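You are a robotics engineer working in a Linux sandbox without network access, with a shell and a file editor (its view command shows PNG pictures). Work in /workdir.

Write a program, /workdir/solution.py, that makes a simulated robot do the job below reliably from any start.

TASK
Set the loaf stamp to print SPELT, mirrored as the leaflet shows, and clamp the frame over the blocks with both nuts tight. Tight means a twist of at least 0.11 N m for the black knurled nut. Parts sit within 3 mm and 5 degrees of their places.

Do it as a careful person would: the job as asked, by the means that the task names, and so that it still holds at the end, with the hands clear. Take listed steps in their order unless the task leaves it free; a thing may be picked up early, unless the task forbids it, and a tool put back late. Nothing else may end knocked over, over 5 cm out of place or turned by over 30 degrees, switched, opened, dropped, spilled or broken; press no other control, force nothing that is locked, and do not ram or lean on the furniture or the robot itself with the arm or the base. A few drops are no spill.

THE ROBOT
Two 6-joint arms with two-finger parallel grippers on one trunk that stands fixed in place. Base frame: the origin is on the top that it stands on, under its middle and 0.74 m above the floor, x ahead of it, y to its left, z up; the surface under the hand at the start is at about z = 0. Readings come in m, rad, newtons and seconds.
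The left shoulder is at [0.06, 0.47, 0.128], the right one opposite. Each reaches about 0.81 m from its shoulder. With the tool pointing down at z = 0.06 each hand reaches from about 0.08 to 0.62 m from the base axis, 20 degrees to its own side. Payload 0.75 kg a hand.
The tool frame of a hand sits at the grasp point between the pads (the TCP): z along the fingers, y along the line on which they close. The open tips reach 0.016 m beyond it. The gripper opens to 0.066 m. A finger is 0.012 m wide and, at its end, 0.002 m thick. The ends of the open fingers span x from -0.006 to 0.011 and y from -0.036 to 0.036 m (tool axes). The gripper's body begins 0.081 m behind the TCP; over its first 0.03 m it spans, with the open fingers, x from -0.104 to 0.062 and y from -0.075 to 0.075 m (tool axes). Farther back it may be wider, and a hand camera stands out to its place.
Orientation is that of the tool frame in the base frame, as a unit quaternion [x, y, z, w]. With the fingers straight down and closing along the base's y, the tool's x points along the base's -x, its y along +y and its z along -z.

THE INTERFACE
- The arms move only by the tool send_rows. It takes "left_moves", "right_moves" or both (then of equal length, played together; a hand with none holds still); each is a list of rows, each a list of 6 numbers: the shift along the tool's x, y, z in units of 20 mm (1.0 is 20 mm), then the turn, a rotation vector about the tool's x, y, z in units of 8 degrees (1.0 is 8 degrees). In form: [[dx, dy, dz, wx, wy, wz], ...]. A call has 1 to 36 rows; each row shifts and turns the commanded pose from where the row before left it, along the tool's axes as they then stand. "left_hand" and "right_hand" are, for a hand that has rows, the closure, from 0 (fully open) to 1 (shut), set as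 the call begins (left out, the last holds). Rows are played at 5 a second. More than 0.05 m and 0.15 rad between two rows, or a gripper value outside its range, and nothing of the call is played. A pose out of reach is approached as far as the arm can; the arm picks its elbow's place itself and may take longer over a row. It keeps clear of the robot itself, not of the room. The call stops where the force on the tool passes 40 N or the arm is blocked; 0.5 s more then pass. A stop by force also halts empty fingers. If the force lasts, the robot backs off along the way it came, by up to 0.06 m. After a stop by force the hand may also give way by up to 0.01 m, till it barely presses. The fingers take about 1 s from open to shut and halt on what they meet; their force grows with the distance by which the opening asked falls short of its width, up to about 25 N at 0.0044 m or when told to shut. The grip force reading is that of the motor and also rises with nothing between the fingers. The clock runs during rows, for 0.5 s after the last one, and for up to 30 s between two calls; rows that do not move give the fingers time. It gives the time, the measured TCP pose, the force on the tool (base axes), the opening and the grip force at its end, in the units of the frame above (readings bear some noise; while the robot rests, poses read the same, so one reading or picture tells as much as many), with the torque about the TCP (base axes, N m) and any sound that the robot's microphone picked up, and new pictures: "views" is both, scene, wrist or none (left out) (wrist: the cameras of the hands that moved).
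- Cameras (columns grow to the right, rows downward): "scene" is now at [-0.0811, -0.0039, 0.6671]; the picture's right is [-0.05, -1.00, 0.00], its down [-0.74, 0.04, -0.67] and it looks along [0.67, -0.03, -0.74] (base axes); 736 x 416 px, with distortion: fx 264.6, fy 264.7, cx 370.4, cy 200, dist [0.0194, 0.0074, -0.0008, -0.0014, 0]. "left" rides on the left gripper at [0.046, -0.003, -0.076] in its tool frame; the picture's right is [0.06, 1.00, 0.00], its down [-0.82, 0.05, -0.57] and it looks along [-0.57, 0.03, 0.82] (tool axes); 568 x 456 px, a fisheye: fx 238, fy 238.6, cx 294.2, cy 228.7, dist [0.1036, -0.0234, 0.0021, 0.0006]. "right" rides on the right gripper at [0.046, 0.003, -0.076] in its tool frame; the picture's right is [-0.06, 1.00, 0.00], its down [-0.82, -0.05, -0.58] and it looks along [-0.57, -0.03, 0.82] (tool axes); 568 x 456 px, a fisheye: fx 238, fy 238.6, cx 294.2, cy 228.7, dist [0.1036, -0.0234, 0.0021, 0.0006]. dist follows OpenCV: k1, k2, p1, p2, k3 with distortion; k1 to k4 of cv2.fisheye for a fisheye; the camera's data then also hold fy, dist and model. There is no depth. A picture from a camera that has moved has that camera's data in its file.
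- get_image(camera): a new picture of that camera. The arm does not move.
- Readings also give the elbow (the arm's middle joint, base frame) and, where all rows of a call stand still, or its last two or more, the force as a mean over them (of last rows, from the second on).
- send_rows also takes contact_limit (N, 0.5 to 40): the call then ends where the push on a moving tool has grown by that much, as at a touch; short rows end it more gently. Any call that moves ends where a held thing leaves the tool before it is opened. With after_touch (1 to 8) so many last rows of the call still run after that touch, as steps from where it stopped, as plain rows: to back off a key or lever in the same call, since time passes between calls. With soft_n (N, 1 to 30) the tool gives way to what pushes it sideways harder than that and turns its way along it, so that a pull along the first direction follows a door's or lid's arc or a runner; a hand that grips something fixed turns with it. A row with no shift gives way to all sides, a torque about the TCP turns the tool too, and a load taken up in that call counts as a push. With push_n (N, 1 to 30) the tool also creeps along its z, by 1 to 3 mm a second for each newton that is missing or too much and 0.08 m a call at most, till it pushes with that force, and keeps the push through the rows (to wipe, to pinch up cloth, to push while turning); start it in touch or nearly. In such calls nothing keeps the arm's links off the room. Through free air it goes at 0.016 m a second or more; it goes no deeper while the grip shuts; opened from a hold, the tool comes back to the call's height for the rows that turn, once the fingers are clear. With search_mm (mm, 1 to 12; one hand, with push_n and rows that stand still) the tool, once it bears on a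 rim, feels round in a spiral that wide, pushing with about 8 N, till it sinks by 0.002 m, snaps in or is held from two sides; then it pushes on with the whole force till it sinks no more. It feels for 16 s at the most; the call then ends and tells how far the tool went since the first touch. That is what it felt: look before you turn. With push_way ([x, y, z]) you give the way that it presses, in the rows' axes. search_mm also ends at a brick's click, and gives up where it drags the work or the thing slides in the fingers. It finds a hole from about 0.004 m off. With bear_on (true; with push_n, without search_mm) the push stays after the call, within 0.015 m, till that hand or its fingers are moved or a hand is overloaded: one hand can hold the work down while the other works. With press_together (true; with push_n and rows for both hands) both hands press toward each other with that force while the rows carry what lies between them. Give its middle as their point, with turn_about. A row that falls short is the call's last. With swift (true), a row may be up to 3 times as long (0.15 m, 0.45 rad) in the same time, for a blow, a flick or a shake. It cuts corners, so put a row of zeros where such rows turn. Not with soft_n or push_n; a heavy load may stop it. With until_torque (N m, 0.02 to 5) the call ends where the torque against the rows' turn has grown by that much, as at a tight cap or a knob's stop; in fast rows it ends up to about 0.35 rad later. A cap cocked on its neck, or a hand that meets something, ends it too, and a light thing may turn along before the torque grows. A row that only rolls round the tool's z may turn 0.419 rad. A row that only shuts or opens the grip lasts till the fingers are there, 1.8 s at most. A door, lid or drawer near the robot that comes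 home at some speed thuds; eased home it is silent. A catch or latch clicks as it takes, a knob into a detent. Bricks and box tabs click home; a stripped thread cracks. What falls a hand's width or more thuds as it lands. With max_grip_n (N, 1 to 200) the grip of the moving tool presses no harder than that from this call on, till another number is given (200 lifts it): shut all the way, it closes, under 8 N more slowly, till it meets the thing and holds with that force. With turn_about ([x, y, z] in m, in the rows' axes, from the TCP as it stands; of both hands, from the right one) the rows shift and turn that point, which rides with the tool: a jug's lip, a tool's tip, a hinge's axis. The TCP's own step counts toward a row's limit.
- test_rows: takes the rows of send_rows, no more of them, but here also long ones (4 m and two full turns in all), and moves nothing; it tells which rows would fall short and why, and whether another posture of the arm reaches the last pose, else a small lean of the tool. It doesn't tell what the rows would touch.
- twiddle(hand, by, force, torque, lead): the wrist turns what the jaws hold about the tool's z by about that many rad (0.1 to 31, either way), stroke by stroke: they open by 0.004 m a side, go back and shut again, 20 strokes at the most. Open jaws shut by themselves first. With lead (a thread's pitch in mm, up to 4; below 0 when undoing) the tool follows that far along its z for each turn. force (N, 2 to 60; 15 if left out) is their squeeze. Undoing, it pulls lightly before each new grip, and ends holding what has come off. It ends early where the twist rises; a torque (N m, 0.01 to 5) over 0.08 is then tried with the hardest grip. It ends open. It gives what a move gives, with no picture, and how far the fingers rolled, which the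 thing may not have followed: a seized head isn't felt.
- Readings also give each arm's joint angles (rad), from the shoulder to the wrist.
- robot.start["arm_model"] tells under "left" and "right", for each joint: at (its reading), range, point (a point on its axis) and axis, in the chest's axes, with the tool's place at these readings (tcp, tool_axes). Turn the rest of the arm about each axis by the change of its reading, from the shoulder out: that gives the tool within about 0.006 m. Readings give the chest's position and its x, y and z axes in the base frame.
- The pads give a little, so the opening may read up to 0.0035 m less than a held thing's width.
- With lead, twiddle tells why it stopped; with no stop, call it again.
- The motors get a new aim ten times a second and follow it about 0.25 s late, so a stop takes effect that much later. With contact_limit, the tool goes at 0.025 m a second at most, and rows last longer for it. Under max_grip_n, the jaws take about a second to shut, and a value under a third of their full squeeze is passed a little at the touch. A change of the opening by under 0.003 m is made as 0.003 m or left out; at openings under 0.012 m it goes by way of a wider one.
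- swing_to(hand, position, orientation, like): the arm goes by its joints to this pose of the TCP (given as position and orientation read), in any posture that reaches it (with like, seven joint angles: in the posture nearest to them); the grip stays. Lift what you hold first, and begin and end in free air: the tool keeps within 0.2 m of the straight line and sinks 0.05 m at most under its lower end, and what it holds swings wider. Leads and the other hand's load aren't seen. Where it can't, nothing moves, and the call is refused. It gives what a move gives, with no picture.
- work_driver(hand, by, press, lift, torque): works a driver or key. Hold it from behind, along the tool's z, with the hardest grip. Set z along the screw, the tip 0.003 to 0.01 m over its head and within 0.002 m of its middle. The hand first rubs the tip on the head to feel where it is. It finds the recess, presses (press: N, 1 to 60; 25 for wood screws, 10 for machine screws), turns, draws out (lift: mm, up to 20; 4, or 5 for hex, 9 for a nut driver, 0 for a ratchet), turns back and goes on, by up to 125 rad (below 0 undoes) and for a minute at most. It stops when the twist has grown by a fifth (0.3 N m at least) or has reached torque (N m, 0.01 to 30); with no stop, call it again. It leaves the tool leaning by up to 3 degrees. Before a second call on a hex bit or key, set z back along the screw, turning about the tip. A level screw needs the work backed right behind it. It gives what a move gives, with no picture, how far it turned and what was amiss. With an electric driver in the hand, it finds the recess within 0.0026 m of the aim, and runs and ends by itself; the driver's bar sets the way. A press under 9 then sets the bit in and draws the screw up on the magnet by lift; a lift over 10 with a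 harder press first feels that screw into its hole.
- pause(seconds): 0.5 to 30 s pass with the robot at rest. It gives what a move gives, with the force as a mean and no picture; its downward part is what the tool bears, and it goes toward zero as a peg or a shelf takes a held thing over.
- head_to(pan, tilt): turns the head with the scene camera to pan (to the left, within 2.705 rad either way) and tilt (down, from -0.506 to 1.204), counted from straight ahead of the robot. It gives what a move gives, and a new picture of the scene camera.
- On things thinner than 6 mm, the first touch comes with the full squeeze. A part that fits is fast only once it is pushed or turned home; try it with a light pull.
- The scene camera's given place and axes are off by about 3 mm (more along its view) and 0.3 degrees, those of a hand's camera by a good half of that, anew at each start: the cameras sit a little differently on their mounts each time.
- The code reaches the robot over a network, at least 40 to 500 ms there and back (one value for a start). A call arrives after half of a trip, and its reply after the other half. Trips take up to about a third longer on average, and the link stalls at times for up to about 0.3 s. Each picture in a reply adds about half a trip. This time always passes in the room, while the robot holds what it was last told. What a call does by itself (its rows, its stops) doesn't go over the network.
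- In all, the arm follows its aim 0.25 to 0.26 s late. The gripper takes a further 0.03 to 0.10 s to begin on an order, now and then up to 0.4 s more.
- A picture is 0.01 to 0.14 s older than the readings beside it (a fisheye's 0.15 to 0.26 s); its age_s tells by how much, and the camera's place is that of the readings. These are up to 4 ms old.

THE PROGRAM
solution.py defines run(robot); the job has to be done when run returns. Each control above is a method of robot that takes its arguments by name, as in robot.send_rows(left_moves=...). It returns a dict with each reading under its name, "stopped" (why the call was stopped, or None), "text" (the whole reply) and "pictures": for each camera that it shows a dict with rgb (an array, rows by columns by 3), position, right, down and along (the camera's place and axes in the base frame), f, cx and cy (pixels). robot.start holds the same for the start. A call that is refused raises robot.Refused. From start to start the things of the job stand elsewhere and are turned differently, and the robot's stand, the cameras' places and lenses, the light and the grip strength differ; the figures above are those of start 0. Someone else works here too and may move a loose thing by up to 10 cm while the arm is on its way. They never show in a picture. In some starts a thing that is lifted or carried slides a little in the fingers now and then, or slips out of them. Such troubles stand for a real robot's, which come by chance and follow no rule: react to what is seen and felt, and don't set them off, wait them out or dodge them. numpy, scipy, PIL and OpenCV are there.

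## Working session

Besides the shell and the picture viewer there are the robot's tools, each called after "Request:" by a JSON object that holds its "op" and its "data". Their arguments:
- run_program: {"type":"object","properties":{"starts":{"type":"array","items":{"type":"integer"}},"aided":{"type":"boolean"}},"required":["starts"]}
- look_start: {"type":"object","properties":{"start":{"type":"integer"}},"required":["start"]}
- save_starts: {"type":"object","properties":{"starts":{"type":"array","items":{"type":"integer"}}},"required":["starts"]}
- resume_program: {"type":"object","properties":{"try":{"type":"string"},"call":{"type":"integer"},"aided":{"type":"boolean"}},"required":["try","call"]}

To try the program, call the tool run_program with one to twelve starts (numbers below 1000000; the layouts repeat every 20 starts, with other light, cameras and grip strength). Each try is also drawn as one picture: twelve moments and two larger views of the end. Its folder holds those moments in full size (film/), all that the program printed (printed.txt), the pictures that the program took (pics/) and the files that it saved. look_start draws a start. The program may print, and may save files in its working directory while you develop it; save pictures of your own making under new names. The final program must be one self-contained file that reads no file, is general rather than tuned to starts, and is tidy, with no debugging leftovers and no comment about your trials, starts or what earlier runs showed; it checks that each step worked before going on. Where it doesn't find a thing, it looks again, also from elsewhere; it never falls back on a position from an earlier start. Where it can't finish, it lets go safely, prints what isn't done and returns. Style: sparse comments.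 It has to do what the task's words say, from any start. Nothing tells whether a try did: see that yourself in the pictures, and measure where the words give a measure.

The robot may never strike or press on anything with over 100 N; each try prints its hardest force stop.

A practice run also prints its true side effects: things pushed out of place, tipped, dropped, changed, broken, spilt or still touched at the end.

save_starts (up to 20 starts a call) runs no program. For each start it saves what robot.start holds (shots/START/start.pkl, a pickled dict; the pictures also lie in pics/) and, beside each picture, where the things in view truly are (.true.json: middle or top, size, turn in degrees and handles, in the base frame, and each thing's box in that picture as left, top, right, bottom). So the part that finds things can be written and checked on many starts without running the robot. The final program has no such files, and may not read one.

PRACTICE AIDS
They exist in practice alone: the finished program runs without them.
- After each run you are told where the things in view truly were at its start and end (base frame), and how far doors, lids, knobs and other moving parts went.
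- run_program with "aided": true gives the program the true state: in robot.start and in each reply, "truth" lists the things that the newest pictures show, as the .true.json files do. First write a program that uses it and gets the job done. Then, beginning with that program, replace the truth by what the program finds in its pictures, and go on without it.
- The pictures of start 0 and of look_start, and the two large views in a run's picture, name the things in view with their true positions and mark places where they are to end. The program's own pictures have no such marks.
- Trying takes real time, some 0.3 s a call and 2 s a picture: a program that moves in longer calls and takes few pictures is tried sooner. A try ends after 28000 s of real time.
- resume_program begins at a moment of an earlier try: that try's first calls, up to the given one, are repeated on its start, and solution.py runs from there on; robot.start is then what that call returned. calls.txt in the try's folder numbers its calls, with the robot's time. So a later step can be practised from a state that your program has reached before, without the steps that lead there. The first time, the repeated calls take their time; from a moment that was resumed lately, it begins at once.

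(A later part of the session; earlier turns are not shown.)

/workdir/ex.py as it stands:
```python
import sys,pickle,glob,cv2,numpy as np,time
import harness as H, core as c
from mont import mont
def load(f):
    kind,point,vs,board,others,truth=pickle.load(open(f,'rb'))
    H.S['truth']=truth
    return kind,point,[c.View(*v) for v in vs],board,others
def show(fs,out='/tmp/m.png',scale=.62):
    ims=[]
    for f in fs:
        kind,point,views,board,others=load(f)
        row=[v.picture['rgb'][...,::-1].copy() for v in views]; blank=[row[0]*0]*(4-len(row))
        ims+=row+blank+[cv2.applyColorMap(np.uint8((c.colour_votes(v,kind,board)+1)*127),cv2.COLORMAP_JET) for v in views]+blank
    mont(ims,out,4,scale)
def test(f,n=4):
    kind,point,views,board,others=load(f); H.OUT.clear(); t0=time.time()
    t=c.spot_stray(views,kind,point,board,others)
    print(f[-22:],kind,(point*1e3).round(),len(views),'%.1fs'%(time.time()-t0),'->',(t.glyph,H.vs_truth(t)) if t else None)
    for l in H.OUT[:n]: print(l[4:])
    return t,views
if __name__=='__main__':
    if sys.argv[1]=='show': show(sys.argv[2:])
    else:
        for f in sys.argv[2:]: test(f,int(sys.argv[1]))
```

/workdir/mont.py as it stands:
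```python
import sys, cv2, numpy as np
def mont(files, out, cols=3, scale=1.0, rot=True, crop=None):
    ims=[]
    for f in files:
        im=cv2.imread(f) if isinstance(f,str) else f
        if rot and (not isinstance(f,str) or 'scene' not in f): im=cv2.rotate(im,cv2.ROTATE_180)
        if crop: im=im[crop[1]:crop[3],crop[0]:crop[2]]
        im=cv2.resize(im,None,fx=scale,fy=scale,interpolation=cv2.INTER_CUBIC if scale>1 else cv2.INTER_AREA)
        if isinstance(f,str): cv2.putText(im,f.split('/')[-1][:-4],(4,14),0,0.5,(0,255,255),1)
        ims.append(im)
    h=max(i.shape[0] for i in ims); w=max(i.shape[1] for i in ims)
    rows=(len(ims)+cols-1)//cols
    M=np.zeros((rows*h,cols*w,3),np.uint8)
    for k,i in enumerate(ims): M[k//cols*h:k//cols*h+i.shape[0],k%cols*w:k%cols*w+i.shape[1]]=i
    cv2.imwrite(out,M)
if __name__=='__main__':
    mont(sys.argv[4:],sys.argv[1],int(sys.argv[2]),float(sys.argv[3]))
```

```bash
cd /workdir; for s in 14 16 17 19; do echo == $s; grep -E "EXAMINED|DROPPED" runs/025_start$s/log.txt | cut -c1-135; done
```

```text
== 14
[27]   EXAMINED frame [490. 140.  30.] 4 None
[36] DROPPED letter-p block [0.135, 0.337, 0.012] 155.0 90
[39]   EXAMINED block [149. 338.  30.] 3 None
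[50] DROPPED letter-o block [0.278, -0.038, 0.033] 160.0 38
[54]   EXAMINED block [283. -40.  30.] 4 None
[65] DROPPED wheat-ear block [0.278, 0.352, 0.024] 96.0 90
[69]   EXAMINED block [291. 331.  30.] 4 None
[79] DROPPED letter-t block [0.227, 0.191, 0.03] -102.0 0
[83]   EXAMINED block [239. 200.  30.] 4 None
[93] DROPPED letter-e block [0.327, 0.18, 0.053] -84.0 122
[97]   EXAMINED block [344. 177.  65.] 4 None
[107] DROPPED wheat-ear block [0.227, -0.124, 0.031] 69.0 0
[111]   EXAMINED block [ 219. -137.   30.] 4 None
[122] DROPPED letter-l block [0.262, 0.006, 0.024] -24.0 90
[127]   EXAMINED block [278.  -5.  30.] 4 None
[137] DROPPED letter-y block [0.165, -0.126, 0.012] 119.0 90
[141]   EXAMINED block [ 174. -133.   30.] 4 None
[153] DROPPED keeper frame [0.35, 0.245, 0.049] 16.0 2
[157]   EXAMINED frame [350. 247.  65.] 4 None
== 16
[27]   EXAMINED frame [487.  93.  30.] 4 None
[36] DROPPED letter-p block [0.384, 0.046, 0.063] -163.0 0
[40]   EXAMINED block [378.  59.  65.] 4 None
[50] DROPPED letter-o block [0.269, 0.094, 0.024] -56.0 90
[54]   EXAMINED block [269.  82.  30.] 4 None
[64] DROPPED letter-t block [0.345, 0.029, 0.062] -119.0 0
[68]   EXAMINED block [354.  47.  65.] 4 None
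[79] DROPPED letter-e block [0.303, 0.077, 0.03] -179.0 0
[83]   EXAMINED block [305.  90.  65.] 4 None
[95] DROPPED wheat-ear block [0.345, 0.125, 0.056] 150.0 90
[99]   EXAMINED block [362. 125.  65.] 4 None
[109] DROPPED wheat-ear block [0.237, 0.0, 0.024] 109.0 90
[113]   EXAMINED block [230.  -7.  30.] 4 None
[127] DROPPED letter-l block [0.481, 0.011, 0.029] -170.0 111
[131]   EXAMINED block [481.  17.  30.] 4 None
[141] DROPPED letter-y block [0.255, -0.123, 0.031] -104.0 0
[145]   EXAMINED block [ 254. -129.   30.] 4 None
[155] DROPPED black knurled nut [0.299, -0.102, 0.019] 100.0 180
[159]   EXAMINED nut [305. -96.  30.] 4 None
== 17
[27]   EXAMINED frame [485.  41.  30.] 4 None
[36] DROPPED letter-p block [0.376, 0.111, 0.063] -146.0 0
[40]   EXAMINED block [375. 117.  65.] 4 None
[49] DROPPED letter-o block [0.232, 0.161, 0.031] -151.0 0
[53]   EXAMINED block [243. 189.  30.] 4 None
[66] DROPPED letter-e block [0.444, 0.105, 0.029] 0.0 98
[70]   EXAMINED block [457. 105.  30.] 4 None
[79] DROPPED letter-t block [0.284, 0.039, 0.03] -31.0 0
[83]   EXAMINED block [293.  45.  30.] 4 None
[93] DROPPED wheat-ear block [0.392, 0.028, 0.063] 67.0 0
[97]   EXAMINED block [393.  18.  65.] 4 None
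[107] DROPPED wheat-ear block [0.225, -0.166, 0.024] -96.0 90
[111]   EXAMINED block [ 217. -168.   30.] 4 None
[124] DROPPED letter-y block [0.276, 0.013, 0.024] -55.0 90
[129]   EXAMINED block [288.   7.  30.] 4 None
[140] DROPPED walnut stamp stock [0.365, 0.07, 0.038] -90.0 0
[144]   EXAMINED nut [363.  79.  65.] 4 None
[154] DROPPED keeper frame [0.326, 0.161, 0.062] 176.0 33
[158]   EXAMINED frame [322. 153.  65.] 4 None
== 19
[27]   EXAMINED frame [488.  42.  30.] 4 None
[36] DROPPED letter-p block [0.278, 0.04, 0.024] -122.0 90
[40]   EXAMINED block [274.  40.  30.] 4 None
[52] DROPPED letter-o block [0.273, 0.072, 0.031] -95.0 0
[56]   EXAMINED block [278.  91.  30.] 4 None
[65] DROPPED letter-t block [0.291, 0.178, 0.03] 129.0 0
[69]   EXAMINED block [278. 173.  30.] 4 None
[80] DROPPED wheat-ear block [0.451, 0.114, 0.034] 95.0 80
[84]   EXAMINED block [462. 122.  30.] 4 None
[94] DROPPED wheat-ear block [0.257, -0.093, 0.031] 78.0 0
[98]   EXAMINED block [ 264. -106.   30.] 4 None
[114] DROPPED letter-l block [0.383, 0.031, 0.056] 95.0 90
[118]   EXAMINED block [388.  31.  65.] 4 None
[129] DROPPED letter-y block [0.26, -0.115, 0.024] 70.0 90
[133]   EXAMINED block [ 267. -120.   30.] 4 None
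[143] DROPPED letter-s block [0.346, -0.008, 0.063] -13.0 0
[147]   EXAMINED block [345.  -7.  65.] 4 None
[157] DROPPED black knurled nut [0.299, -0.033, 0.026] 84.0 90
[161]   EXAMINED nut [304. -38.  65.] 4 (None, 'black knur d[ 3.6  2.8 -1.7] yaw 87.9 tilt 86.1/90')
[171] DROPPED keeper frame [0.4, 0.155, 0.048] 56.0 0
[175]   EXAMINED frame [410. 148.  65.] 4 None
```

```bash
cd /workdir && ls && wc -l src/*.py
```

```text
__pycache__
bk.py
bk2.py
build.sh
cal3.py
chroma.py
core.py
dev.py
dev_solution.py
devmode.sh
droptest.py
ed.py
ex.py
final.sh
fing.py
fr.py
gains.py
geo.py
gl.py
good_v1.py
harness.py
hid.pkl
mont.py
mv.py
ov.py
pics
plot.py
replay
rr.py
runs
sc.py
shots
show.sh
solution.py
sp.py
src
src_v1
start0
t1.py
t2.py
t3.py
t4.py
v1.py
vis0.py
  101 src/a_geometry.py
  218 src/b_parts.py
  133 src/c_vision.py
  137 src/d_spot.py
  102 src/d_stray.py
  217 src/e_arm.py
  629 src/f_job.py
 1537 total
```

```bash
cd /workdir && cat src/a_geometry.py src/b_parts.py
```

```text
"""Sets the loaf stamp to print SPELT and clamps the frame over the blocks with both nuts."""
import collections
import copy
import functools
import itertools

import cv2
import numpy as np
from scipy.ndimage import gaussian_filter, map_coordinates
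from scipy.optimize import least_squares
from scipy.spatial.transform import Rotation

MM = 0.001
DEG = np.pi / 180
EX, EY, EZ = np.eye(3)


class Trouble(Exception):
    """A step did not work; the job looks at things afresh."""


# ---------------------------------------------------------------- geometry

def pose(position=(0, 0, 0), turn=(0, 0, 0)):
    m = np.eye(4)
    turn = np.asarray(turn, float)
    m[:3, :3] = turn if turn.ndim == 2 else cv2.Rodrigues(turn)[0]
    m[:3, 3] = position
    return m


def shift(x=0.0, y=0.0, z=0.0):
    return pose((x, y, z))


def spin(axis, angle):
    return pose(turn=np.asarray(axis) * angle)


def inv(m):
    return pose(-m[:3, :3].T @ m[:3, 3], m[:3, :3].T)


def apply(m, points):
    return np.asarray(points, float) @ m[:3, :3].T + m[:3, 3]


def rotvec(r):
    return Rotation.from_matrix(r[:3, :3]).as_rotvec()


def twist(m):
    return np.r_[m[:3, 3], rotvec(m)]


def yaw_of(m):
    return np.arctan2(m[1, 0] - m[0, 1], m[0, 0] + m[1, 1])


def tilt_of(m):
    return np.arccos(np.clip(m[2, 2], -1, 1))


def levelled(m, z=None):
    return pose((m[0, 3], m[1, 3], m[2, 3] if z is None else z), EZ * yaw_of(m))


def norm(v):
    return np.linalg.norm(v, axis=-1)


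def unit(v):
    return v / (norm(v)[..., None] + 1e-12)


def gap(a, b):
    return norm(a[:2, 3] - b[:2, 3])


def grid(xs, ys, z=0.0):
    x, y = np.meshgrid(xs, ys)
    return np.stack([x, y, np.full(x.shape, z)], -1)


def box(x, y, z0, z1, at=0.0):
    """A box as its middle and half sizes; the arguments are in mm."""
    return np.array([[at, 0, (z0 + z1) / 2], [x, y, (z1 - z0) / 2]]) * MM


def box_distance(points, b):
    d = np.abs(points - b[0]) - b[1]
    return norm(np.maximum(d, 0)) + np.minimum(d.max(-1), 0)


def hidden(points, eye, b, grow):
    """Which points the box hides from the eye."""
    way = eye - points
    way = np.where(np.abs(way) < 1e-9, 1e-9, way)
    t0, t1 = (b[0] - b[1] - grow - points) / way, (b[0] + b[1] + grow - points) / way
    return np.maximum(np.minimum(t0, t1).max(-1), 0) < np.minimum(np.maximum(t0, t1).min(-1), 1)


# ---------------------------------------------------------------- the parts
# The stock's origin is the middle of its top, x along the row, y away from the triangle.
# The board's origin is on its top, that of every other part in the middle of its underside.

BOARD_TOP = 12 * MM
STOCK_HEIGHT = 32 * MM
PITCH = 28 * MM
POCKET_DEPTH = 10 * MM
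STUD_X = 117 * MM
STUD_TOP = 20 * MM
BLOCK_TOP = 34 * MM
GLYPH_Z = 35.7 * MM
FRAME_TOP = 8 * MM
NUT_TOP = 13 * MM
NUT_RADIUS = 12.9 * MM

# Pockets in the leaflet's order, counted from the middle of the row.
SETTING = [(-3, 'ear'), (3, 'ear'), (2, 'S'), (1, 'P'), (0, 'E'), (-1, 'L'), (-2, 'T')]

# Raised strokes in mm, as seen from above with the triangle nearest.
GLYPHS = {
    'ear': [[(0, -11.5), (0, 11.4)]] + [[(-5.8, y + 4.9), (0, y), (5.8, y + 4.9)] for y in (-6, -0.5, 5)],
    'S': [[(-5.8, 7.1), (-2.55, 9.55), (1.85, 9.75), (5.4, 7.65), (6.35, 4.3), (4.2, 1.2), (-4.2, -1.2),
           (-6.35, -4.3), (-5.4, -7.65), (-1.85, -9.75), (2.55, -9.55), (5.8, -7.1)]],
    'P': [[(6.1, -10), (6.1, 10), (-2, 10), (-5.1, 8.1), (-6.3, 4.6), (-5.6, 1.6), (-3, -0.7), (6.1, -1.2)]],
    'E': [[(-6.3, 10), (6, 10), (6, -10), (-6.3, -10)], [(6, 0.9), (-2.7, 0.9)]],
    'L': [[(5.7, 9.9), (5.7, -9.9), (-6.2, -9.9)]],
    'T': [[(-7.3, 9.9), (7.3, 9.9)], [(0, 9.9), (0, -9.9)]],
    'O': [[(7 * np.sin(a), 10 * np.cos(a)) for a in np.arange(13) * np.pi / 6]],
    'Y': [[(-6.9, 9.9), (0, 0), (6.9, 9.9)], [(0, 0), (0, -9.9)]],
}
STROKES = {name: np.array([pair for line in lines for pair in zip(line, line[1:])]) * MM
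           for name, lines in GLYPHS.items()}

BOXES = {
    'board': [box(420, 170, -12, 0)],
    'leaflet': [box(212, 3, 0, 306)],
    'stock': [box(140, 45, -32, 0), box(3, 3, 0, 20, at=117), box(3, 3, 0, 20, at=-117)],
    'block': [box(11.85, 14.85, 11, 33.7), box(11.85, 19, 1.5, 11), box(10.5, 17.5, 0, 1.5)],
    'frame': [box(133, 5.6, 0, 8) + [EY * y * MM, EY * 0] for y in (-21.4, 21.4)]
             + [box(17.7, 27, 0, 8, at=x) for x in (-115.3, 115.3)],
    'nut': [box(12, 12, 0, 13)],
}
MIDDLES = {'block': EZ * 18 * MM, 'frame': EZ * FRAME_TOP / 2, 'nut': EZ * NUT_TOP / 2}

# What rises across an edge: brightness, the look of metal, or any colour either way.
BRIGHT, METAL, ANY = range(3)


def stroke_radius(glyph):
    return (1.15 if glyph == 'ear' else 1.6) * MM


def stroke_distance(glyph, xy):
    """Distance of points from the raised strokes of a glyph, below zero within them."""
    a, b = STROKES[glyph][:, 0], STROKES[glyph][:, 1]
    d = xy[..., None, :2] - a
    t = np.clip((d * (b - a)).sum(-1) / ((b - a) ** 2).sum(-1), 0, 1)
    return norm(d - t[..., None] * (b - a)).min(-1) - stroke_radius(glyph)


def edge_points(points, along, toward, channel, weight):
    """Rows of point, direction, side on which the channel is higher, channel and weight."""
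    n = len(points)
    return np.c_[points, np.broadcast_to(along, (n, 3)), np.broadcast_to(toward, (n, 3)),
                 np.full(n, channel), np.full(n, weight)]


def edge(a, b, toward, step, channel=BRIGHT, weight=1.0):
    a, b = np.asarray(a, float), np.asarray(b, float)
    n = max(2, round(norm(b - a) / step))
    return edge_points(a + (b - a) * (np.arange(n)[:, None] + 0.5) / n, unit(b - a), toward, channel, weight)


def sides(x, y, z, trim, at=0.0):
    """The four sides of a level rectangle as their two ends and outward normal."""
    for normal, along, out, length in ((EX, EY, x, y), (-EX, EY, x, y), (EY, EX, y, x), (-EY, EX, y, x)):
        middle = normal * out + [at, 0, z]
        yield middle - along * (length - trim), middle + along * (length - trim), normal


def ring(radius, z, count, at=0.0):
    a = np.arange(count) * 2 * np.pi / count
    out = np.c_[np.cos(a), np.sin(a), 0 * a]
    return out * radius + [at, 0, z], np.cross(EZ, out), out


def board_edges(eye, fine):
    return np.vstack([edge(a, b, -n, 12 * MM) for a, b, n in sides(0.42, 0.17, 0, 5 * MM)])


def stock_edges(eye, fine):
    rows = []
    for a, b, n in sides(0.14, 0.045, 0, 5 * MM):
        if (eye - a) @ n < 0:
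            rows.append(edge(a, b, n, 4 * MM))
        elif fine:
            rows.append(edge(a, b, -n, 4 * MM, weight=0.3))
        if (eye - a) @ n > 0.01 and not fine:
            rows.append(edge(a - EZ * STOCK_HEIGHT, b - EZ * STOCK_HEIGHT, -EZ, 4 * MM, weight=0.5))
    if fine:
        corners = np.array([[-7.3, -42.2, 0], [7.3, -42.2, 0], [0, -31.8, 0]]) * MM
        for a, b in zip(corners, np.roll(corners, 1, 0)):
            rows.append(edge(0.85 * a + 0.15 * b, 0.15 * a + 0.85 * b, corners.mean(0) - (a + b) / 2, 1.2 * MM))
        for k in range(-3, 4):
            rows += [edge(a, b, n, 3 * MM) for a, b, n in sides(12.6 * MM, 19.6 * MM, 0, 2 * MM, k * PITCH)]
    return np.vstack(rows)


def frame_edges(eye, fine):
    rows = [edge(a, b, -n, 3 * MM, METAL) for a, b, n in sides(0.133, 0.027, FRAME_TOP, 7 * MM)]
    rows += [edge(a, b, n, 3 * MM, METAL) for a, b, n in sides(97.6 * MM, 15.8 * MM, FRAME_TOP, 2 * MM)]
    if fine:
        rows += [edge_points(*ring(3.7 * MM, FRAME_TOP, 12, x), METAL, 1.0) for x in (-STUD_X, STUD_X)]
    return np.vstack(rows)


def nut_edges(eye, fine):
    rows = []
    for z, side in ((NUT_TOP, 1), (0, -1)):
        points, along, out = ring(NUT_RADIUS, z, 60)
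        outline = (((eye - points) * out).sum(1) > 0) != ((eye[2] - z) * side > 0)
        rows.append(edge_points(points, along, out + EZ * side, BRIGHT, 1.0)[outline])
    return np.vstack(rows)


def glyph_edges(glyph, eye):
    rows, radius = [], stroke_radius(glyph)
    for a, b in STROKES[glyph]:
        line = edge(np.r_[a, GLYPH_Z], np.r_[b, GLYPH_Z], EZ, 1.2 * MM)
        along, ends = line[0, 3:6], np.c_[[a, b], [GLYPH_Z] * 2]
        sight = unit(eye - line[0, :3])
        across, ahead = unit(np.cross(along, sight)), unit(along - sight * (along @ sight))
        for points, way, out in ((line[:, :3], along, across), (line[:, :3], along, -across),
                                 (ends[:1], across, -ahead), (ends[1:], across, ahead)):
            rows.append(edge_points(points + out * radius, way, out, BRIGHT, 1.0))
    e = np.vstack(rows)
    beyond = e[:, :3] + e[:, 6:9] * 1.2 * MM
    on_plane = beyond + (eye - beyond) * ((GLYPH_Z - beyond[:, 2]) / (eye[2] - beyond[:, 2]))[:, None]
    return e[stroke_distance(glyph, on_plane) > 0.9 * MM]


def block_edges(glyph, eye):
    rows = []

    def add(a, b, n, m):
        """The edge between the faces with the normals n and m; outlines count most."""
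        facing = int((eye - a) @ n > 0) + int((eye - a) @ m > 0)
        if facing:
            rows.append(edge(a, b, n, 2 * MM, ANY, 0.6 if facing == 1 else 0.2))

    for (middle, half), lowest in zip(BOXES['block'], (False, True)):
        top, foot = middle[2] + half[2], middle[2] - half[2]
        for a, b, n in sides(half[0], half[1], top, 1.5 * MM):
            if not lowest or n[1]:
                add(a, b, n, EZ)
        if lowest:
            for a, b, n in sides(half[0], half[1], foot, 1.5 * MM):
                add(a, b, n, -EZ)
        for i, j in itertools.product((-1, 1), repeat=2):
            corner = np.array([i * half[0], j * half[1], 0])
            add(corner + EZ * (foot + MM), corner + EZ * (top - MM), EX * i, EY * j)
    e = np.vstack(rows)
    for b in BOXES['block'][:2]:
        e = e[~hidden(e[:, :3], eye, b, -0.2 * MM)]
    if glyph and unit(eye - EZ * GLYPH_Z)[2] > 0.4:
        e = np.vstack([e, glyph_edges(glyph, eye)])
    return e


def hull_points(kind):
    """Points just within a part's edges."""
    if kind == 'nut':
        return np.vstack([ring(NUT_RADIUS - MM, z, 20)[0] for z in (MM, NUT_TOP - MM)])
    if kind == 'frame':
        return np.vstack([edge(a, b, n, 10 * MM)[:, :3] for x, y in ((131, 25), (99.5, 18)) for z in (1.5, 6.5)
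                          for a, b, n in sides(x * MM, y * MM, z * MM, 0)])
    steps = np.array([s for s in itertools.product((-1, 0, 1), repeat=3) if s.count(0) < 2])
    return np.vstack([middle + steps * (half - 0.7 * MM) for middle, half in BOXES['block'][:2]])


def resting(kind, turn):
    """The pose in which the part, turned so, rests on the level with its middle over the origin."""
    m = turn @ shift(*-MIDDLES[kind])
    return shift(z=0.8 * MM - apply(m, hull_points(kind))[:, 2].min()) @ m


class Thing:
    """A thing with its pose; parts are the things fitted to it, with their poses in its axes."""

    def __init__(self, kind, place, glyph=None):
        self.kind, self.pose, self.glyph = kind, place, glyph
        self.parts, self.score = {}, 0.0

    def edges(self, eye, fine):
        if self.kind == 'block':
            return block_edges(self.glyph, eye)
        rows = [{'board': board_edges, 'stock': stock_edges, 'frame': frame_edges, 'nut': nut_edges}[self.kind](eye, fine)]
        for part in self.parts.values() if fine else ():
            local = apply(inv(part.pose), eye)
            if part.kind == 'frame' or part.glyph and unit(local - EZ * GLYPH_Z)[2] > 0.6:
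                e = glyph_edges(part.glyph, local) if part.glyph else frame_edges(local, False)
                turn = part.pose[:3, :3].T
                rows.append(np.c_[apply(part.pose, e[:, :3]), e[:, 3:6] @ turn, e[:, 6:9] @ turn, e[:, 9], e[:, 10] * 0.2])
        return np.vstack(rows)

    def distance(self, points):
        local = apply(inv(self.pose), points)
        return np.min([box_distance(local, b) for b in BOXES[self.kind]], 0)

    def middle(self):
        return apply(self.pose, MIDDLES[self.kind])

    def at(self, place):
        moved = copy.copy(self)
        moved.pose = place
        return moved
```

```bash
cd /workdir && cat src/c_vision.py src/d_spot.py src/d_stray.py
```

```text
# ---------------------------------------------------------------- seeing

# Outline of a finger as its camera sees it: tool axes in mm, y counted from the pad.
FINGER_OUTLINE = np.array([[8, -1.5, 21], [-3.5, -1.5, 20], [-38, 7, -48], [-22, 6, -57], [-22, 6, -70],
                           [10, 8, -76], [24, 60, -70], [27, 40, -45], [26.5, 24, -42], [25, 18, -38]]) * MM


def camera_pose(picture):
    axes = np.array([picture['right'], picture['down'], picture['along']]).T
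    return pose(picture['position'], Rotation.from_matrix(axes).as_matrix())


def sample(image, uv):
    flat = np.ascontiguousarray(uv.reshape(-1, uv.shape[-2], 2), np.float32)
    return cv2.remap(image, flat, None, cv2.INTER_LINEAR).reshape(uv.shape[:-1] + image.shape[2:])


class View:
    """A picture with its camera's pose; given their opening, a hand's own fingers are masked out."""

    def __init__(self, picture, camera, tool=None, width=None):
        self.picture, self.camera, self.tool = picture, camera, tool
        self.rgb = cv2.GaussianBlur(picture['rgb'].astype(np.float32), (0, 0), 0.6)
        rows, columns = self.rgb.shape[:2]
        free = np.zeros((rows, columns), np.uint8)
        free[1:-1, 1:-1] = 1
        if tool is not None:
            free &= cv2.circle(np.zeros_like(free), (columns // 2, rows // 2), round(0.486 * columns), 1, -1)
        if width is not None:
            for side in (-1, 1):
                c = (FINGER_OUTLINE + EY * width / 2) * [1, side, 1]
                outline = np.vstack([np.linspace(a, b, 8) for a, b in zip(c, np.roll(c, -1, 0))])
                cv2.fillPoly(free, [self.project(apply(tool, outline)).round().astype(np.int32)], 0)
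            body = grid([-21 * MM], np.linspace(-1, 1, 30) ** 3 * 0.3, -63 * MM)[:, 0]
            outline = np.vstack([self.project(apply(tool, body)), [[columns + 50, rows + 50], [-50, rows + 50]]])
            cv2.fillPoly(free, [outline.round().astype(np.int32)], 0)
            free = cv2.erode(free, np.ones((7, 7), np.uint8))
        self.free = free.astype(np.float32)

    def project(self, points):
        p, k = self.picture, self.picture['dist']
        x, y, z = np.moveaxis(apply(inv(self.camera), points), -1, 0)
        if p['model'] == 'fisheye':
            r = np.hypot(x, y) + 1e-12
            angle = np.minimum(np.arctan2(r, z), 1.8)
            scale = angle * np.polyval([k[3], k[2], k[1], k[0], 1], angle ** 2) / r
            u, v = x * scale, y * scale
        else:
            x, y = x / np.maximum(z, 0.01), y / np.maximum(z, 0.01)
            r2 = x * x + y * y
            scale = np.polyval([k[4], k[1], k[0], 1], r2)
            u = x * scale + 2 * k[2] * x * y + k[3] * (r2 + 2 * x * x)
            v = y * scale + k[2] * (r2 + 2 * y * y) + 2 * k[3] * x * y
        return np.stack([p['f'] * u + p['cx'], p['fy'] * v + p['cy']], -1)

    def colours(self, points):
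        """The colours at these points, and which of the points the picture shows."""
        uv = self.project(points)
        return sample(self.rgb, uv), sample(self.free, uv) > 0.99

    def unhidden(self, points, others):
        seen = np.ones(points.shape[:-1], bool)
        points = points + unit(self.camera[:3, 3] - points) * 2.2 * MM
        for other in others:
            back = inv(other.pose)
            local, eye = apply(back, points), apply(back, self.camera[:3, 3])
            for b in BOXES[other.kind]:
                seen &= ~hidden(local, eye, b, 1.2 * MM)
        return seen

    def find_edges(self, thing, reach, others=()):
        """Looks for each of the thing's edge points across its edge, this many pixels to both sides."""
        e = thing.edges(apply(inv(thing.pose), self.camera[:3, 3]), reach < (4 if self.tool is None else 7))
        points = apply(thing.pose, e[:, :3])
        uv = self.project(points)
        seen = (sample(self.free, uv) > 0.99) & self.unhidden(points, others)
        if not seen.any():
            return np.zeros((0, 9))
        e, uv = e[seen], uv[seen]
        along, toward = (self.project(apply(thing.pose, e[:, :3] + 1e-4 * e[:, i:i + 3])) - uv for i in (3, 6))
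        along = unit(along)
        normal = along[:, ::-1] * [-1, 1]
        normal *= np.where((toward * normal).sum(1) < 0, -1, 1)[:, None]
        steps = np.arange(-reach - 1.5, reach + 1.6, 0.5)
        line = uv[:, None] + steps[:, None] * normal[:, None]
        rgb = sum(sample(self.rgb, line + o * along[:, None]) for o in (-1.2, 0, 1.2)) / 3
        free = sample(self.free, line) > 0.99
        rise, level, steps = rgb[:, 4:] - rgb[:, :-4], (rgb[:, 4:] + rgb[:, :-4]).mean(2) / 2 + 5, steps[2:-2]
        tint = rgb[..., 2].sum(1, keepdims=True) / (rgb[..., 0].sum(1, keepdims=True) + 1)
        change, bluer = norm(rise) / 1.7, np.maximum(rise[..., 2] - 0.85 * tint * rise[..., 0], 0)
        rise = np.choose(e[:, 9:10].astype(int), [rise.mean(2), bluer + 0.3 * change, change])
        peak = (rise[:, 1:-1] >= rise[:, :-2]) & (rise[:, 1:-1] > rise[:, 2:]) & free[:, 5:-1] & free[:, 1:-5]
        strength = np.where(peak, (rise / level)[:, 1:-1], 0)
        n = np.arange(len(e))
        i = (strength * np.exp(-0.7 * (steps[1:-1] / reach) ** 2)).argmax(1)
        a, b, c = rise[n, i], rise[n, i + 1], rise[n, i + 2]
        offset = steps[i + 1] + np.clip(0.25 * (a - c) / np.minimum(a - 2 * b + c, -1e-6), -0.5, 0.5)
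        trust = np.clip(strength[n, i] / (0.3 if thing.kind in ('stock', 'nut') and reach > 3 else 0.08) - 0.3, 0, 1)
        return np.c_[e[:, :3], uv + offset[:, None] * normal, normal, e[:, 10], trust]


def fit(thing, views, spread, reaches=(6, 4, 2.5, 2), others=()):
    """Fits the thing's edges to the views, its pose being known within spread (its own axes).

    Gives the thing at the fitted pose, the share of its edges that were found, and how many were in sight.
    """
    prior, stiffness = thing.pose, np.diag((0.5 / np.asarray(spread, float)) ** 2)
    slack = 2.0 if thing.kind == 'nut' else 0.9
    for reach in reaches:
        found = [(v, v.find_edges(thing, reach, others)) for v in views]
        found = [(v, f) for v, f in found if len(f)]
        if not found:
            return thing, 0.0, 0
        weight, trust = np.vstack([f for _, f in found])[:, 7:].T
        for _ in range(3):
            errors, slopes = [], []
            for v, f in found:
                uv = v.project(apply(thing.pose, f[None, :, :3] + np.vstack([[0, 0, 0], np.eye(3)])[:, None] * 1e-5))
                slope = ((uv[1:] - uv[0]) * f[:, 5:7]).sum(2).T / 1e-5
                errors.append(((f[:, 3:5] - uv[0]) * f[:, 5:7]).sum(1))
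                slopes.append(np.c_[slope, np.cross(f[:, :3], slope)])
            error, slope = np.concatenate(errors), np.vstack(slopes)
            w = 0.25 * weight * trust / (1 + (error / max(slack - 0.2, 0.5 * reach - 0.5)) ** 2) ** 2
            step = np.linalg.solve(slope.T @ (slope * w[:, None]) + stiffness,
                                   slope.T @ (w * error) - stiffness @ twist(inv(prior) @ thing.pose))
            thing = thing.at(thing.pose @ pose(step[:3], step[3:]))
    return thing, (weight * trust * (np.abs(error) < slack)).sum() / weight.sum(), len(weight)


def spread(xy, z, tilt, yaw):
    return [xy * MM, xy * MM, z * MM, tilt * DEG, tilt * DEG, yaw * DEG]


def within(xy, x, y):
    return (np.abs(xy[..., 0]) < x) & (np.abs(xy[..., 1]) < y)


def outline_contrasts(kind, xy):
    """Pairs of where the thing is and where, right beside that, it is not."""
    if kind == 'board':
        body = within(xy, 0.42, 0.17)
        return [(body & ~within(xy, 0.4, 0.15), within(xy, 0.44, 0.19) & ~body)]
    if kind == 'stock':
        body = within(xy, 0.141, 0.054)
        return [(body & ~within(xy, 0.12, 0.035), within(xy, 0.155, 0.066) & ~body)]
    body = within(xy - [0, 0.03, 0], 0.215, 0.02)
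    return [(body, within(xy - [0, 0.022, 0], 0.24, 0.028) & ~body)]


def spot_outline(view, kind, middle, extent, turns):
    """The likeliest level place of a large thing within extent of middle, and its contrast there."""
    size, res = {'board': (0.5, 4 * MM), 'leaflet': (0.26, 3 * MM), 'stock': (0.17, 2 * MM)}[kind]
    n = round(size / res)
    xs, ys = (m + res * np.arange(-n - round(e / res), n + round(e / res) + 1) for m, e in zip(middle, extent))
    rgb, seen = view.colours(grid(xs, ys, middle[2] - (kind == 'stock') * STOCK_HEIGHT / 2))
    red, green, blue = np.moveaxis(np.log(rgb + 10), -1, 0)
    feature = {'board': blue, 'stock': red - 1.3 * green, 'leaflet': 2 * blue - red}[kind]
    feature = np.where(seen, feature, np.median(feature[seen])).astype(np.float32)
    cells, best = grid(*[res * np.arange(-n, n + 1)] * 2), (-np.inf, None)
    for turn in turns:
        scores = np.min([cv2.matchTemplate(feature, np.float32(a / a.sum() - b / b.sum()), cv2.TM_CCORR)
                         for a, b in outline_contrasts(kind, apply(spin(EZ, -turn), cells))], 0)
        _, score, _, (i, j) = cv2.minMaxLoc(scores)
        if score > best[0]:
            best = score, pose((xs[i + n], ys[j + n], middle[2]), EZ * turn)
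    return Thing(kind, best[1]), best[0]


def triangle_contrast(view, stock):
    """Above zero where the white triangle lies on the side that the stock's pose says."""
    spots = grid(np.linspace(-2, 2, 3) * MM, np.array([-40, -38, -36, 36, 38, 40]) * MM)
    rgb, seen = view.colours(apply(stock.pose, spots))
    return np.log((rgb[:3, :, 2].mean() + 5) / (rgb[3:, :, 2].mean() + 5)) if seen.all() else 0.0


def disc(radius):
    return cv2.getStructuringElement(cv2.MORPH_ELLIPSE, (2 * radius + 1,) * 2)


def ground_picture(view, z, reach=0.2):
    """The picture laid flat on a level at 1 mm a cell: the cells' places, colours, and which are seen."""
    cells = grid(*[c + np.arange(-reach, reach, MM) for c in view.camera[:2, 3]], z)
    rgb, seen = view.colours(cells)
    return cells, rgb, seen & (unit(view.camera[:3, 3] - cells)[..., 2] > 0.55)


def peaks(score, least, apart):
    at = np.argwhere((score > least) & (score >= cv2.dilate(score, disc(apart))))
    return sorted(at, key=lambda p: -score[tuple(p)])


def ink_of(glyph, xy):
    return np.clip(0.5 - stroke_distance(glyph, xy) / (1.5 * MM), 0, 1)


def centred(rows):
    return unit(rows - rows.mean(-1, keepdims=True))


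GLYPH_MASK = disc(14) > 0
GLYPH_GUESSES = [(g, a * DEG) for g in GLYPHS for a in range(0, 360, 10)]
GLYPH_INKS = centred(np.float32([ink_of(g, apply(spin(EZ, -a), grid(*[np.arange(-14, 15) * MM] * 2)[GLYPH_MASK]))
                                 for g, a in GLYPH_GUESSES]))


def likeness(view, block):
    """How well the top of the block shows its glyph, up to 1."""
    cells = grid(np.arange(-9.5, 10) * MM, np.arange(-12.5, 13) * MM, GLYPH_Z)
    rgb, seen = view.colours(apply(block.pose, cells))
    if seen.mean() < 0.8:
        return 0.0
    return -centred(rgb[seen, 0]) @ centred(ink_of(block.glyph, cells[seen]))


def spot_blocks(view, foot):
    """Blocks that show their glyph and stand at about this height, each with its likeness."""
    cells, rgb, seen = ground_picture(view, foot + GLYPH_Z)
    ink = 1 - (rgb[..., 0] + 3) / (cv2.morphologyEx(rgb[..., 0], cv2.MORPH_CLOSE, disc(5)) + 3)
    inside = cv2.erode(np.pad(seen[12:-12, 12:-12], 12).astype(np.uint8), disc(11))
    found = []
    for row, column in peaks(cv2.GaussianBlur(ink * (ink > 0.3) * seen, (0, 0), 6) * inside, 0.06, 10)[:30]:
        patches = np.lib.stride_tricks.sliding_window_view(ink[row - 22:row + 23, column - 22:column + 23], (29, 29))
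        scores = centred(patches[:, :, GLYPH_MASK]) @ GLYPH_INKS.T
        best, tried = (0, None), []
        for k in np.argsort(-scores.max((0, 1)))[:12]:
            glyph, turn = GLYPH_GUESSES[k]
            if scores[..., k].max() < 0.55 or len(tried) == 2 or glyph in tried:
                continue
            tried.append(glyph)
            i, j = np.unravel_index(scores[..., k].argmax(), scores.shape[:2])
            block = Thing('block', pose(cells[row + i - 8, column + j - 8] - EZ * GLYPH_Z, EZ * turn), glyph)
            block, share, _ = fit(block, [view], spread(3, 2, 0.01, 8), (3, 2))
            best = max(best, (likeness(view, block) * (share > 0.5), block), key=lambda b: b[0])
        if best[0] > 0.72:
            found.append(best)
    return found


def shows_end(view, frame):
    """Whether the edges of one of the frame's ends are where its pose says."""
    found = view.find_edges(frame, 2)
    found = found[(np.abs(found[:, 0]) > 0.132) | (np.abs(found[:, 0]) > 0.097) & (np.abs(found[:, 1]) < 0.015)]
    error = ((found[:, 3:5] - view.project(apply(frame.pose, found[:, :3]))) * found[:, 5:7]).sum(1) if len(found) else 0
    return len(found) > 5 and np.mean(found[:, 8] * (np.abs(error) < 1)) > 0.45


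def spot_nuts(view, foot):
    """Nuts that lie at about this height, each with the share of its outline that shows."""
    cells, rgb, seen = ground_picture(view, foot + NUT_TOP / 2)
    red = np.log(rgb[..., 0] + 5)
    body, beside = np.pad(disc(10), 12), disc(22) - np.pad(disc(17), 5)
    inside = cv2.erode(np.pad(seen[8:-8, 8:-8], 8).astype(np.uint8), disc(14))
    contrast = cv2.filter2D(red, -1, np.float32(beside / beside.sum() - body / body.sum()))
    found = []
    for row, column in peaks(contrast * inside, 0.7, 15)[:6]:
        nut = Thing('nut', pose(cells[row, column] - EZ * NUT_TOP / 2))
        nut, share, _ = fit(nut, [view], spread(4, 0.1, 0.01, 0.01), (5, 3, 3))
        if share > 0.45 and is_black(view, nut):
            found.append((share, nut))
    return found


def is_black(view, nut):
    rgb, seen = view.colours(apply(nut.pose, ring(8 * MM, NUT_TOP, 24)[0]))
    if seen.mean() < 0.3:
        return False
    red, green, _ = np.percentile(rgb[seen], 70, 0)
    return red < 1.35 * green + 3 and red < 0.5 * np.percentile(view.rgb[view.free > 0, 0], 80)

def colour_votes(view, kind, board):
    """From -1 to 1 for each pixel, whether it has this kind's colour; the board's colour is the yardstick."""
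    rgb, seen = view.colours(apply(board.pose, grid(np.arange(-0.4, 0.41, 0.01), np.arange(-0.16, 0.17, 0.01))))
    rgb = rgb[seen] if seen.any() else view.rgb[view.free > 0]
    light = np.median(rgb[rgb[:, 1] >= np.median(rgb[:, 1])], 0)
    red, green, blue = np.moveaxis(np.log((cv2.GaussianBlur(view.rgb, (0, 0), 0.7) + 4) / (light + 4)), -1, 0)
    if kind == 'block':
        votes = np.clip((green - blue - 0.8 * (red - green) - 0.085) / 0.04, -1, 1) * np.clip((red + 1.4) / 0.3, 0, 1)
    elif kind == 'frame':
        votes = np.clip((blue - red - 0.06) / 0.05, -1, 1)
    else:
        votes = np.clip(np.minimum((-1.0 - red) / 0.2, (blue - red) / 0.1 + 0.5), -1, 1)
    return np.float32(votes) * view.free


def stray_spots(view, kind, board, others):
    """Places where the picture shows this kind's colour and none of the other things accounts for it."""
    cells, _, seen = ground_picture(view, BOARD_TOP)
    seen &= cv2.erode(view.unhidden(cells, others).astype(np.uint8), disc(3)) > 0
    seen &= within(apply(inv(board.pose), cells), 0.47, 0.26)
    mask = np.uint8(seen & (sample(colour_votes(view, kind, board), view.project(cells)) > 0))
    mask = cv2.morphologyEx(mask, cv2.MORPH_OPEN, disc(3 if kind == 'frame' else 4))
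    size, least = {'block': (10, 0.35), 'nut': (8, 0.4), 'frame': (45, 0.08)}[kind]
    spots = peaks(cv2.GaussianBlur(np.float32(mask), (0, 0), size), least, size)
    eye = view.camera[:3, 3]
    return [eye + (cells[tuple(p)] - eye) * (eye[2] - 0.03) / (eye[2] - BOARD_TOP) for p in spots[:3]]


def vote_space(views, kind, board, others, cells):
    """For each cell in space, how well the views agree that it lies within a thing of this kind."""
    votes = np.zeros(cells.shape[:-1], np.float32)
    for view in views:
        vote = sample(colour_votes(view, kind, board), view.project(cells).reshape(len(cells), -1, 2))
        seen = view.unhidden(cells[::2, ::2, ::2], others).repeat(2, 0).repeat(2, 1).repeat(2, 2)
        votes += vote.reshape(votes.shape) * seen / len(views)
    for other in [board] + others:
        near = other.distance(cells[::2, ::2, ::2]).repeat(2, 0).repeat(2, 1).repeat(2, 2) < 4 * MM
        votes[near] = np.where(other.distance(cells[near]) < -MM, -1, votes[near])
    return votes


def likely_poses(kind, votes, corner, res):
    """Poses at which the part lies within the voted space, the best first, found by climbing from many."""
    rng, points = np.random.default_rng(0), hull_points(kind) - MIDDLES[kind]
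    radius, count = norm(points).mean(), 2400
    chance = np.maximum(gaussian_filter(np.maximum(votes, 0) ** 3, 0.3 * radius / res), 0).ravel().astype(float) ** 3 + 1e-30
    at = np.c_[np.unravel_index(rng.choice(chance.size, count, p=chance / chance.sum()), votes.shape)] * res
    turns = Rotation.from_quat(rng.normal(size=(count, 4)) * ([0.1, 0.1, 1, 1] if kind == 'frame' else 1))
    for blur, step in ((2.0, 0.25 * radius), (1.2, 0.1 * radius), (0.7, 1.5 * MM), (0.5, 0.7 * MM)):
        field, best = gaussian_filter(votes, blur), np.full(len(at), -np.inf)
        for size in np.r_[0, np.linspace(1, 0.3, 24)] * step:
            moves = rng.normal(size=(2, len(at), 3)) * size * (rng.random((2, len(at), 3)) < 0.5)
            new_at, new_turns = at + moves[0], Rotation.from_rotvec(moves[1] / radius) * turns
            cells = (new_turns.as_matrix() @ points.T + new_at[..., None]) / res
            score = map_coordinates(field, cells.transpose(1, 0, 2), order=1, cval=-1).mean(1)
            better = (score > best)[:, None]
            at, best = np.where(better, new_at, at), np.maximum(score, best)
            turns = Rotation.from_quat(np.where(better, new_turns.as_quat(), turns.as_quat()))
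        keep = np.argsort(-best)[:len(at) // 2]
        at, turns, best = at[keep], turns[keep], best[keep]
    found = []
    for score, middle, turn in zip(best, at + corner, turns.as_matrix()):
        place = pose(middle, turn) @ shift(*-MIDDLES[kind])
        shape = apply(place, points + MIDDLES[kind])
        if all(norm(shape[:, None] - other).min(1).max() > 6 * MM for _, _, other in found):
            found.append((score, place, shape))
        if len(found) == 8:
            break
    return [(score, place) for score, place, _ in found]


def spot_stray(views, kind, point, board, others):
    """A part near the point that may lie any way up, or None."""
    reach, res = (0.2, 3 * MM) if kind == 'frame' else (0.066, 2 * MM)
    steps, corner = np.arange(2 * round(reach / res)) * res, np.r_[point[:2] - reach, -res]
    cells = corner + np.stack(np.meshgrid(steps, steps, np.arange(2 * round(0.066 / res)) * res, indexing='ij'), -1)
    others = [t for t in others if t.distance(point) < 2 * reach]
    best = 0, None
    for score, place in likely_poses(kind, vote_space(views, kind, board, others, cells), corner, res):
        if score > 0.15:
            thing, share, _ = fit(Thing(kind, place), views, spread(2, 2, 4, 4), (5, 3, 2, 2), others)
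            dbg('stray', views, thing, score, share)  #dbg
            best = max(best, ((share > 0.45) * (share + score), thing), key=lambda b: b[0])
    return settled(best[1], views) if best[0] > 0.9 else None


def settled(thing, views):
    """Turns a part's axes the usual way where its shape leaves them open, and reads a block's glyph."""
    if thing.kind == 'block':
        guesses = [Thing('block', thing.pose @ spin(EZ, turn), glyph) for glyph in GLYPHS for turn in (0, np.pi)]
        view = max(views, key=lambda v: unit(v.camera[:3, 3] - thing.middle()) @ thing.pose[:3, 2])
        guesses = [fit(g, [view], spread(1, 1, 1, 2), (3, 2))[0] for g in guesses if tilt_of(thing.pose) < 40 * DEG]
        read = max(guesses, key=lambda g: likeness(view, g), default=None)
        if read and likeness(view, read) > 0.72:
            return fit(read, views, spread(2, 2, 4, 4), (3, 2, 2))[0]
        return thing
    x, _, z = thing.pose[:3, :3].T
    z = z * (1 if z[2] > 0 else -1)
    x = unit(np.cross(np.cross(EZ, z + 1e-9), z)) if thing.kind == 'nut' else x
    return thing.at(pose(thing.middle(), np.c_[x, np.cross(z, x), z]) @ shift(*-MIDDLES[thing.kind]))
```

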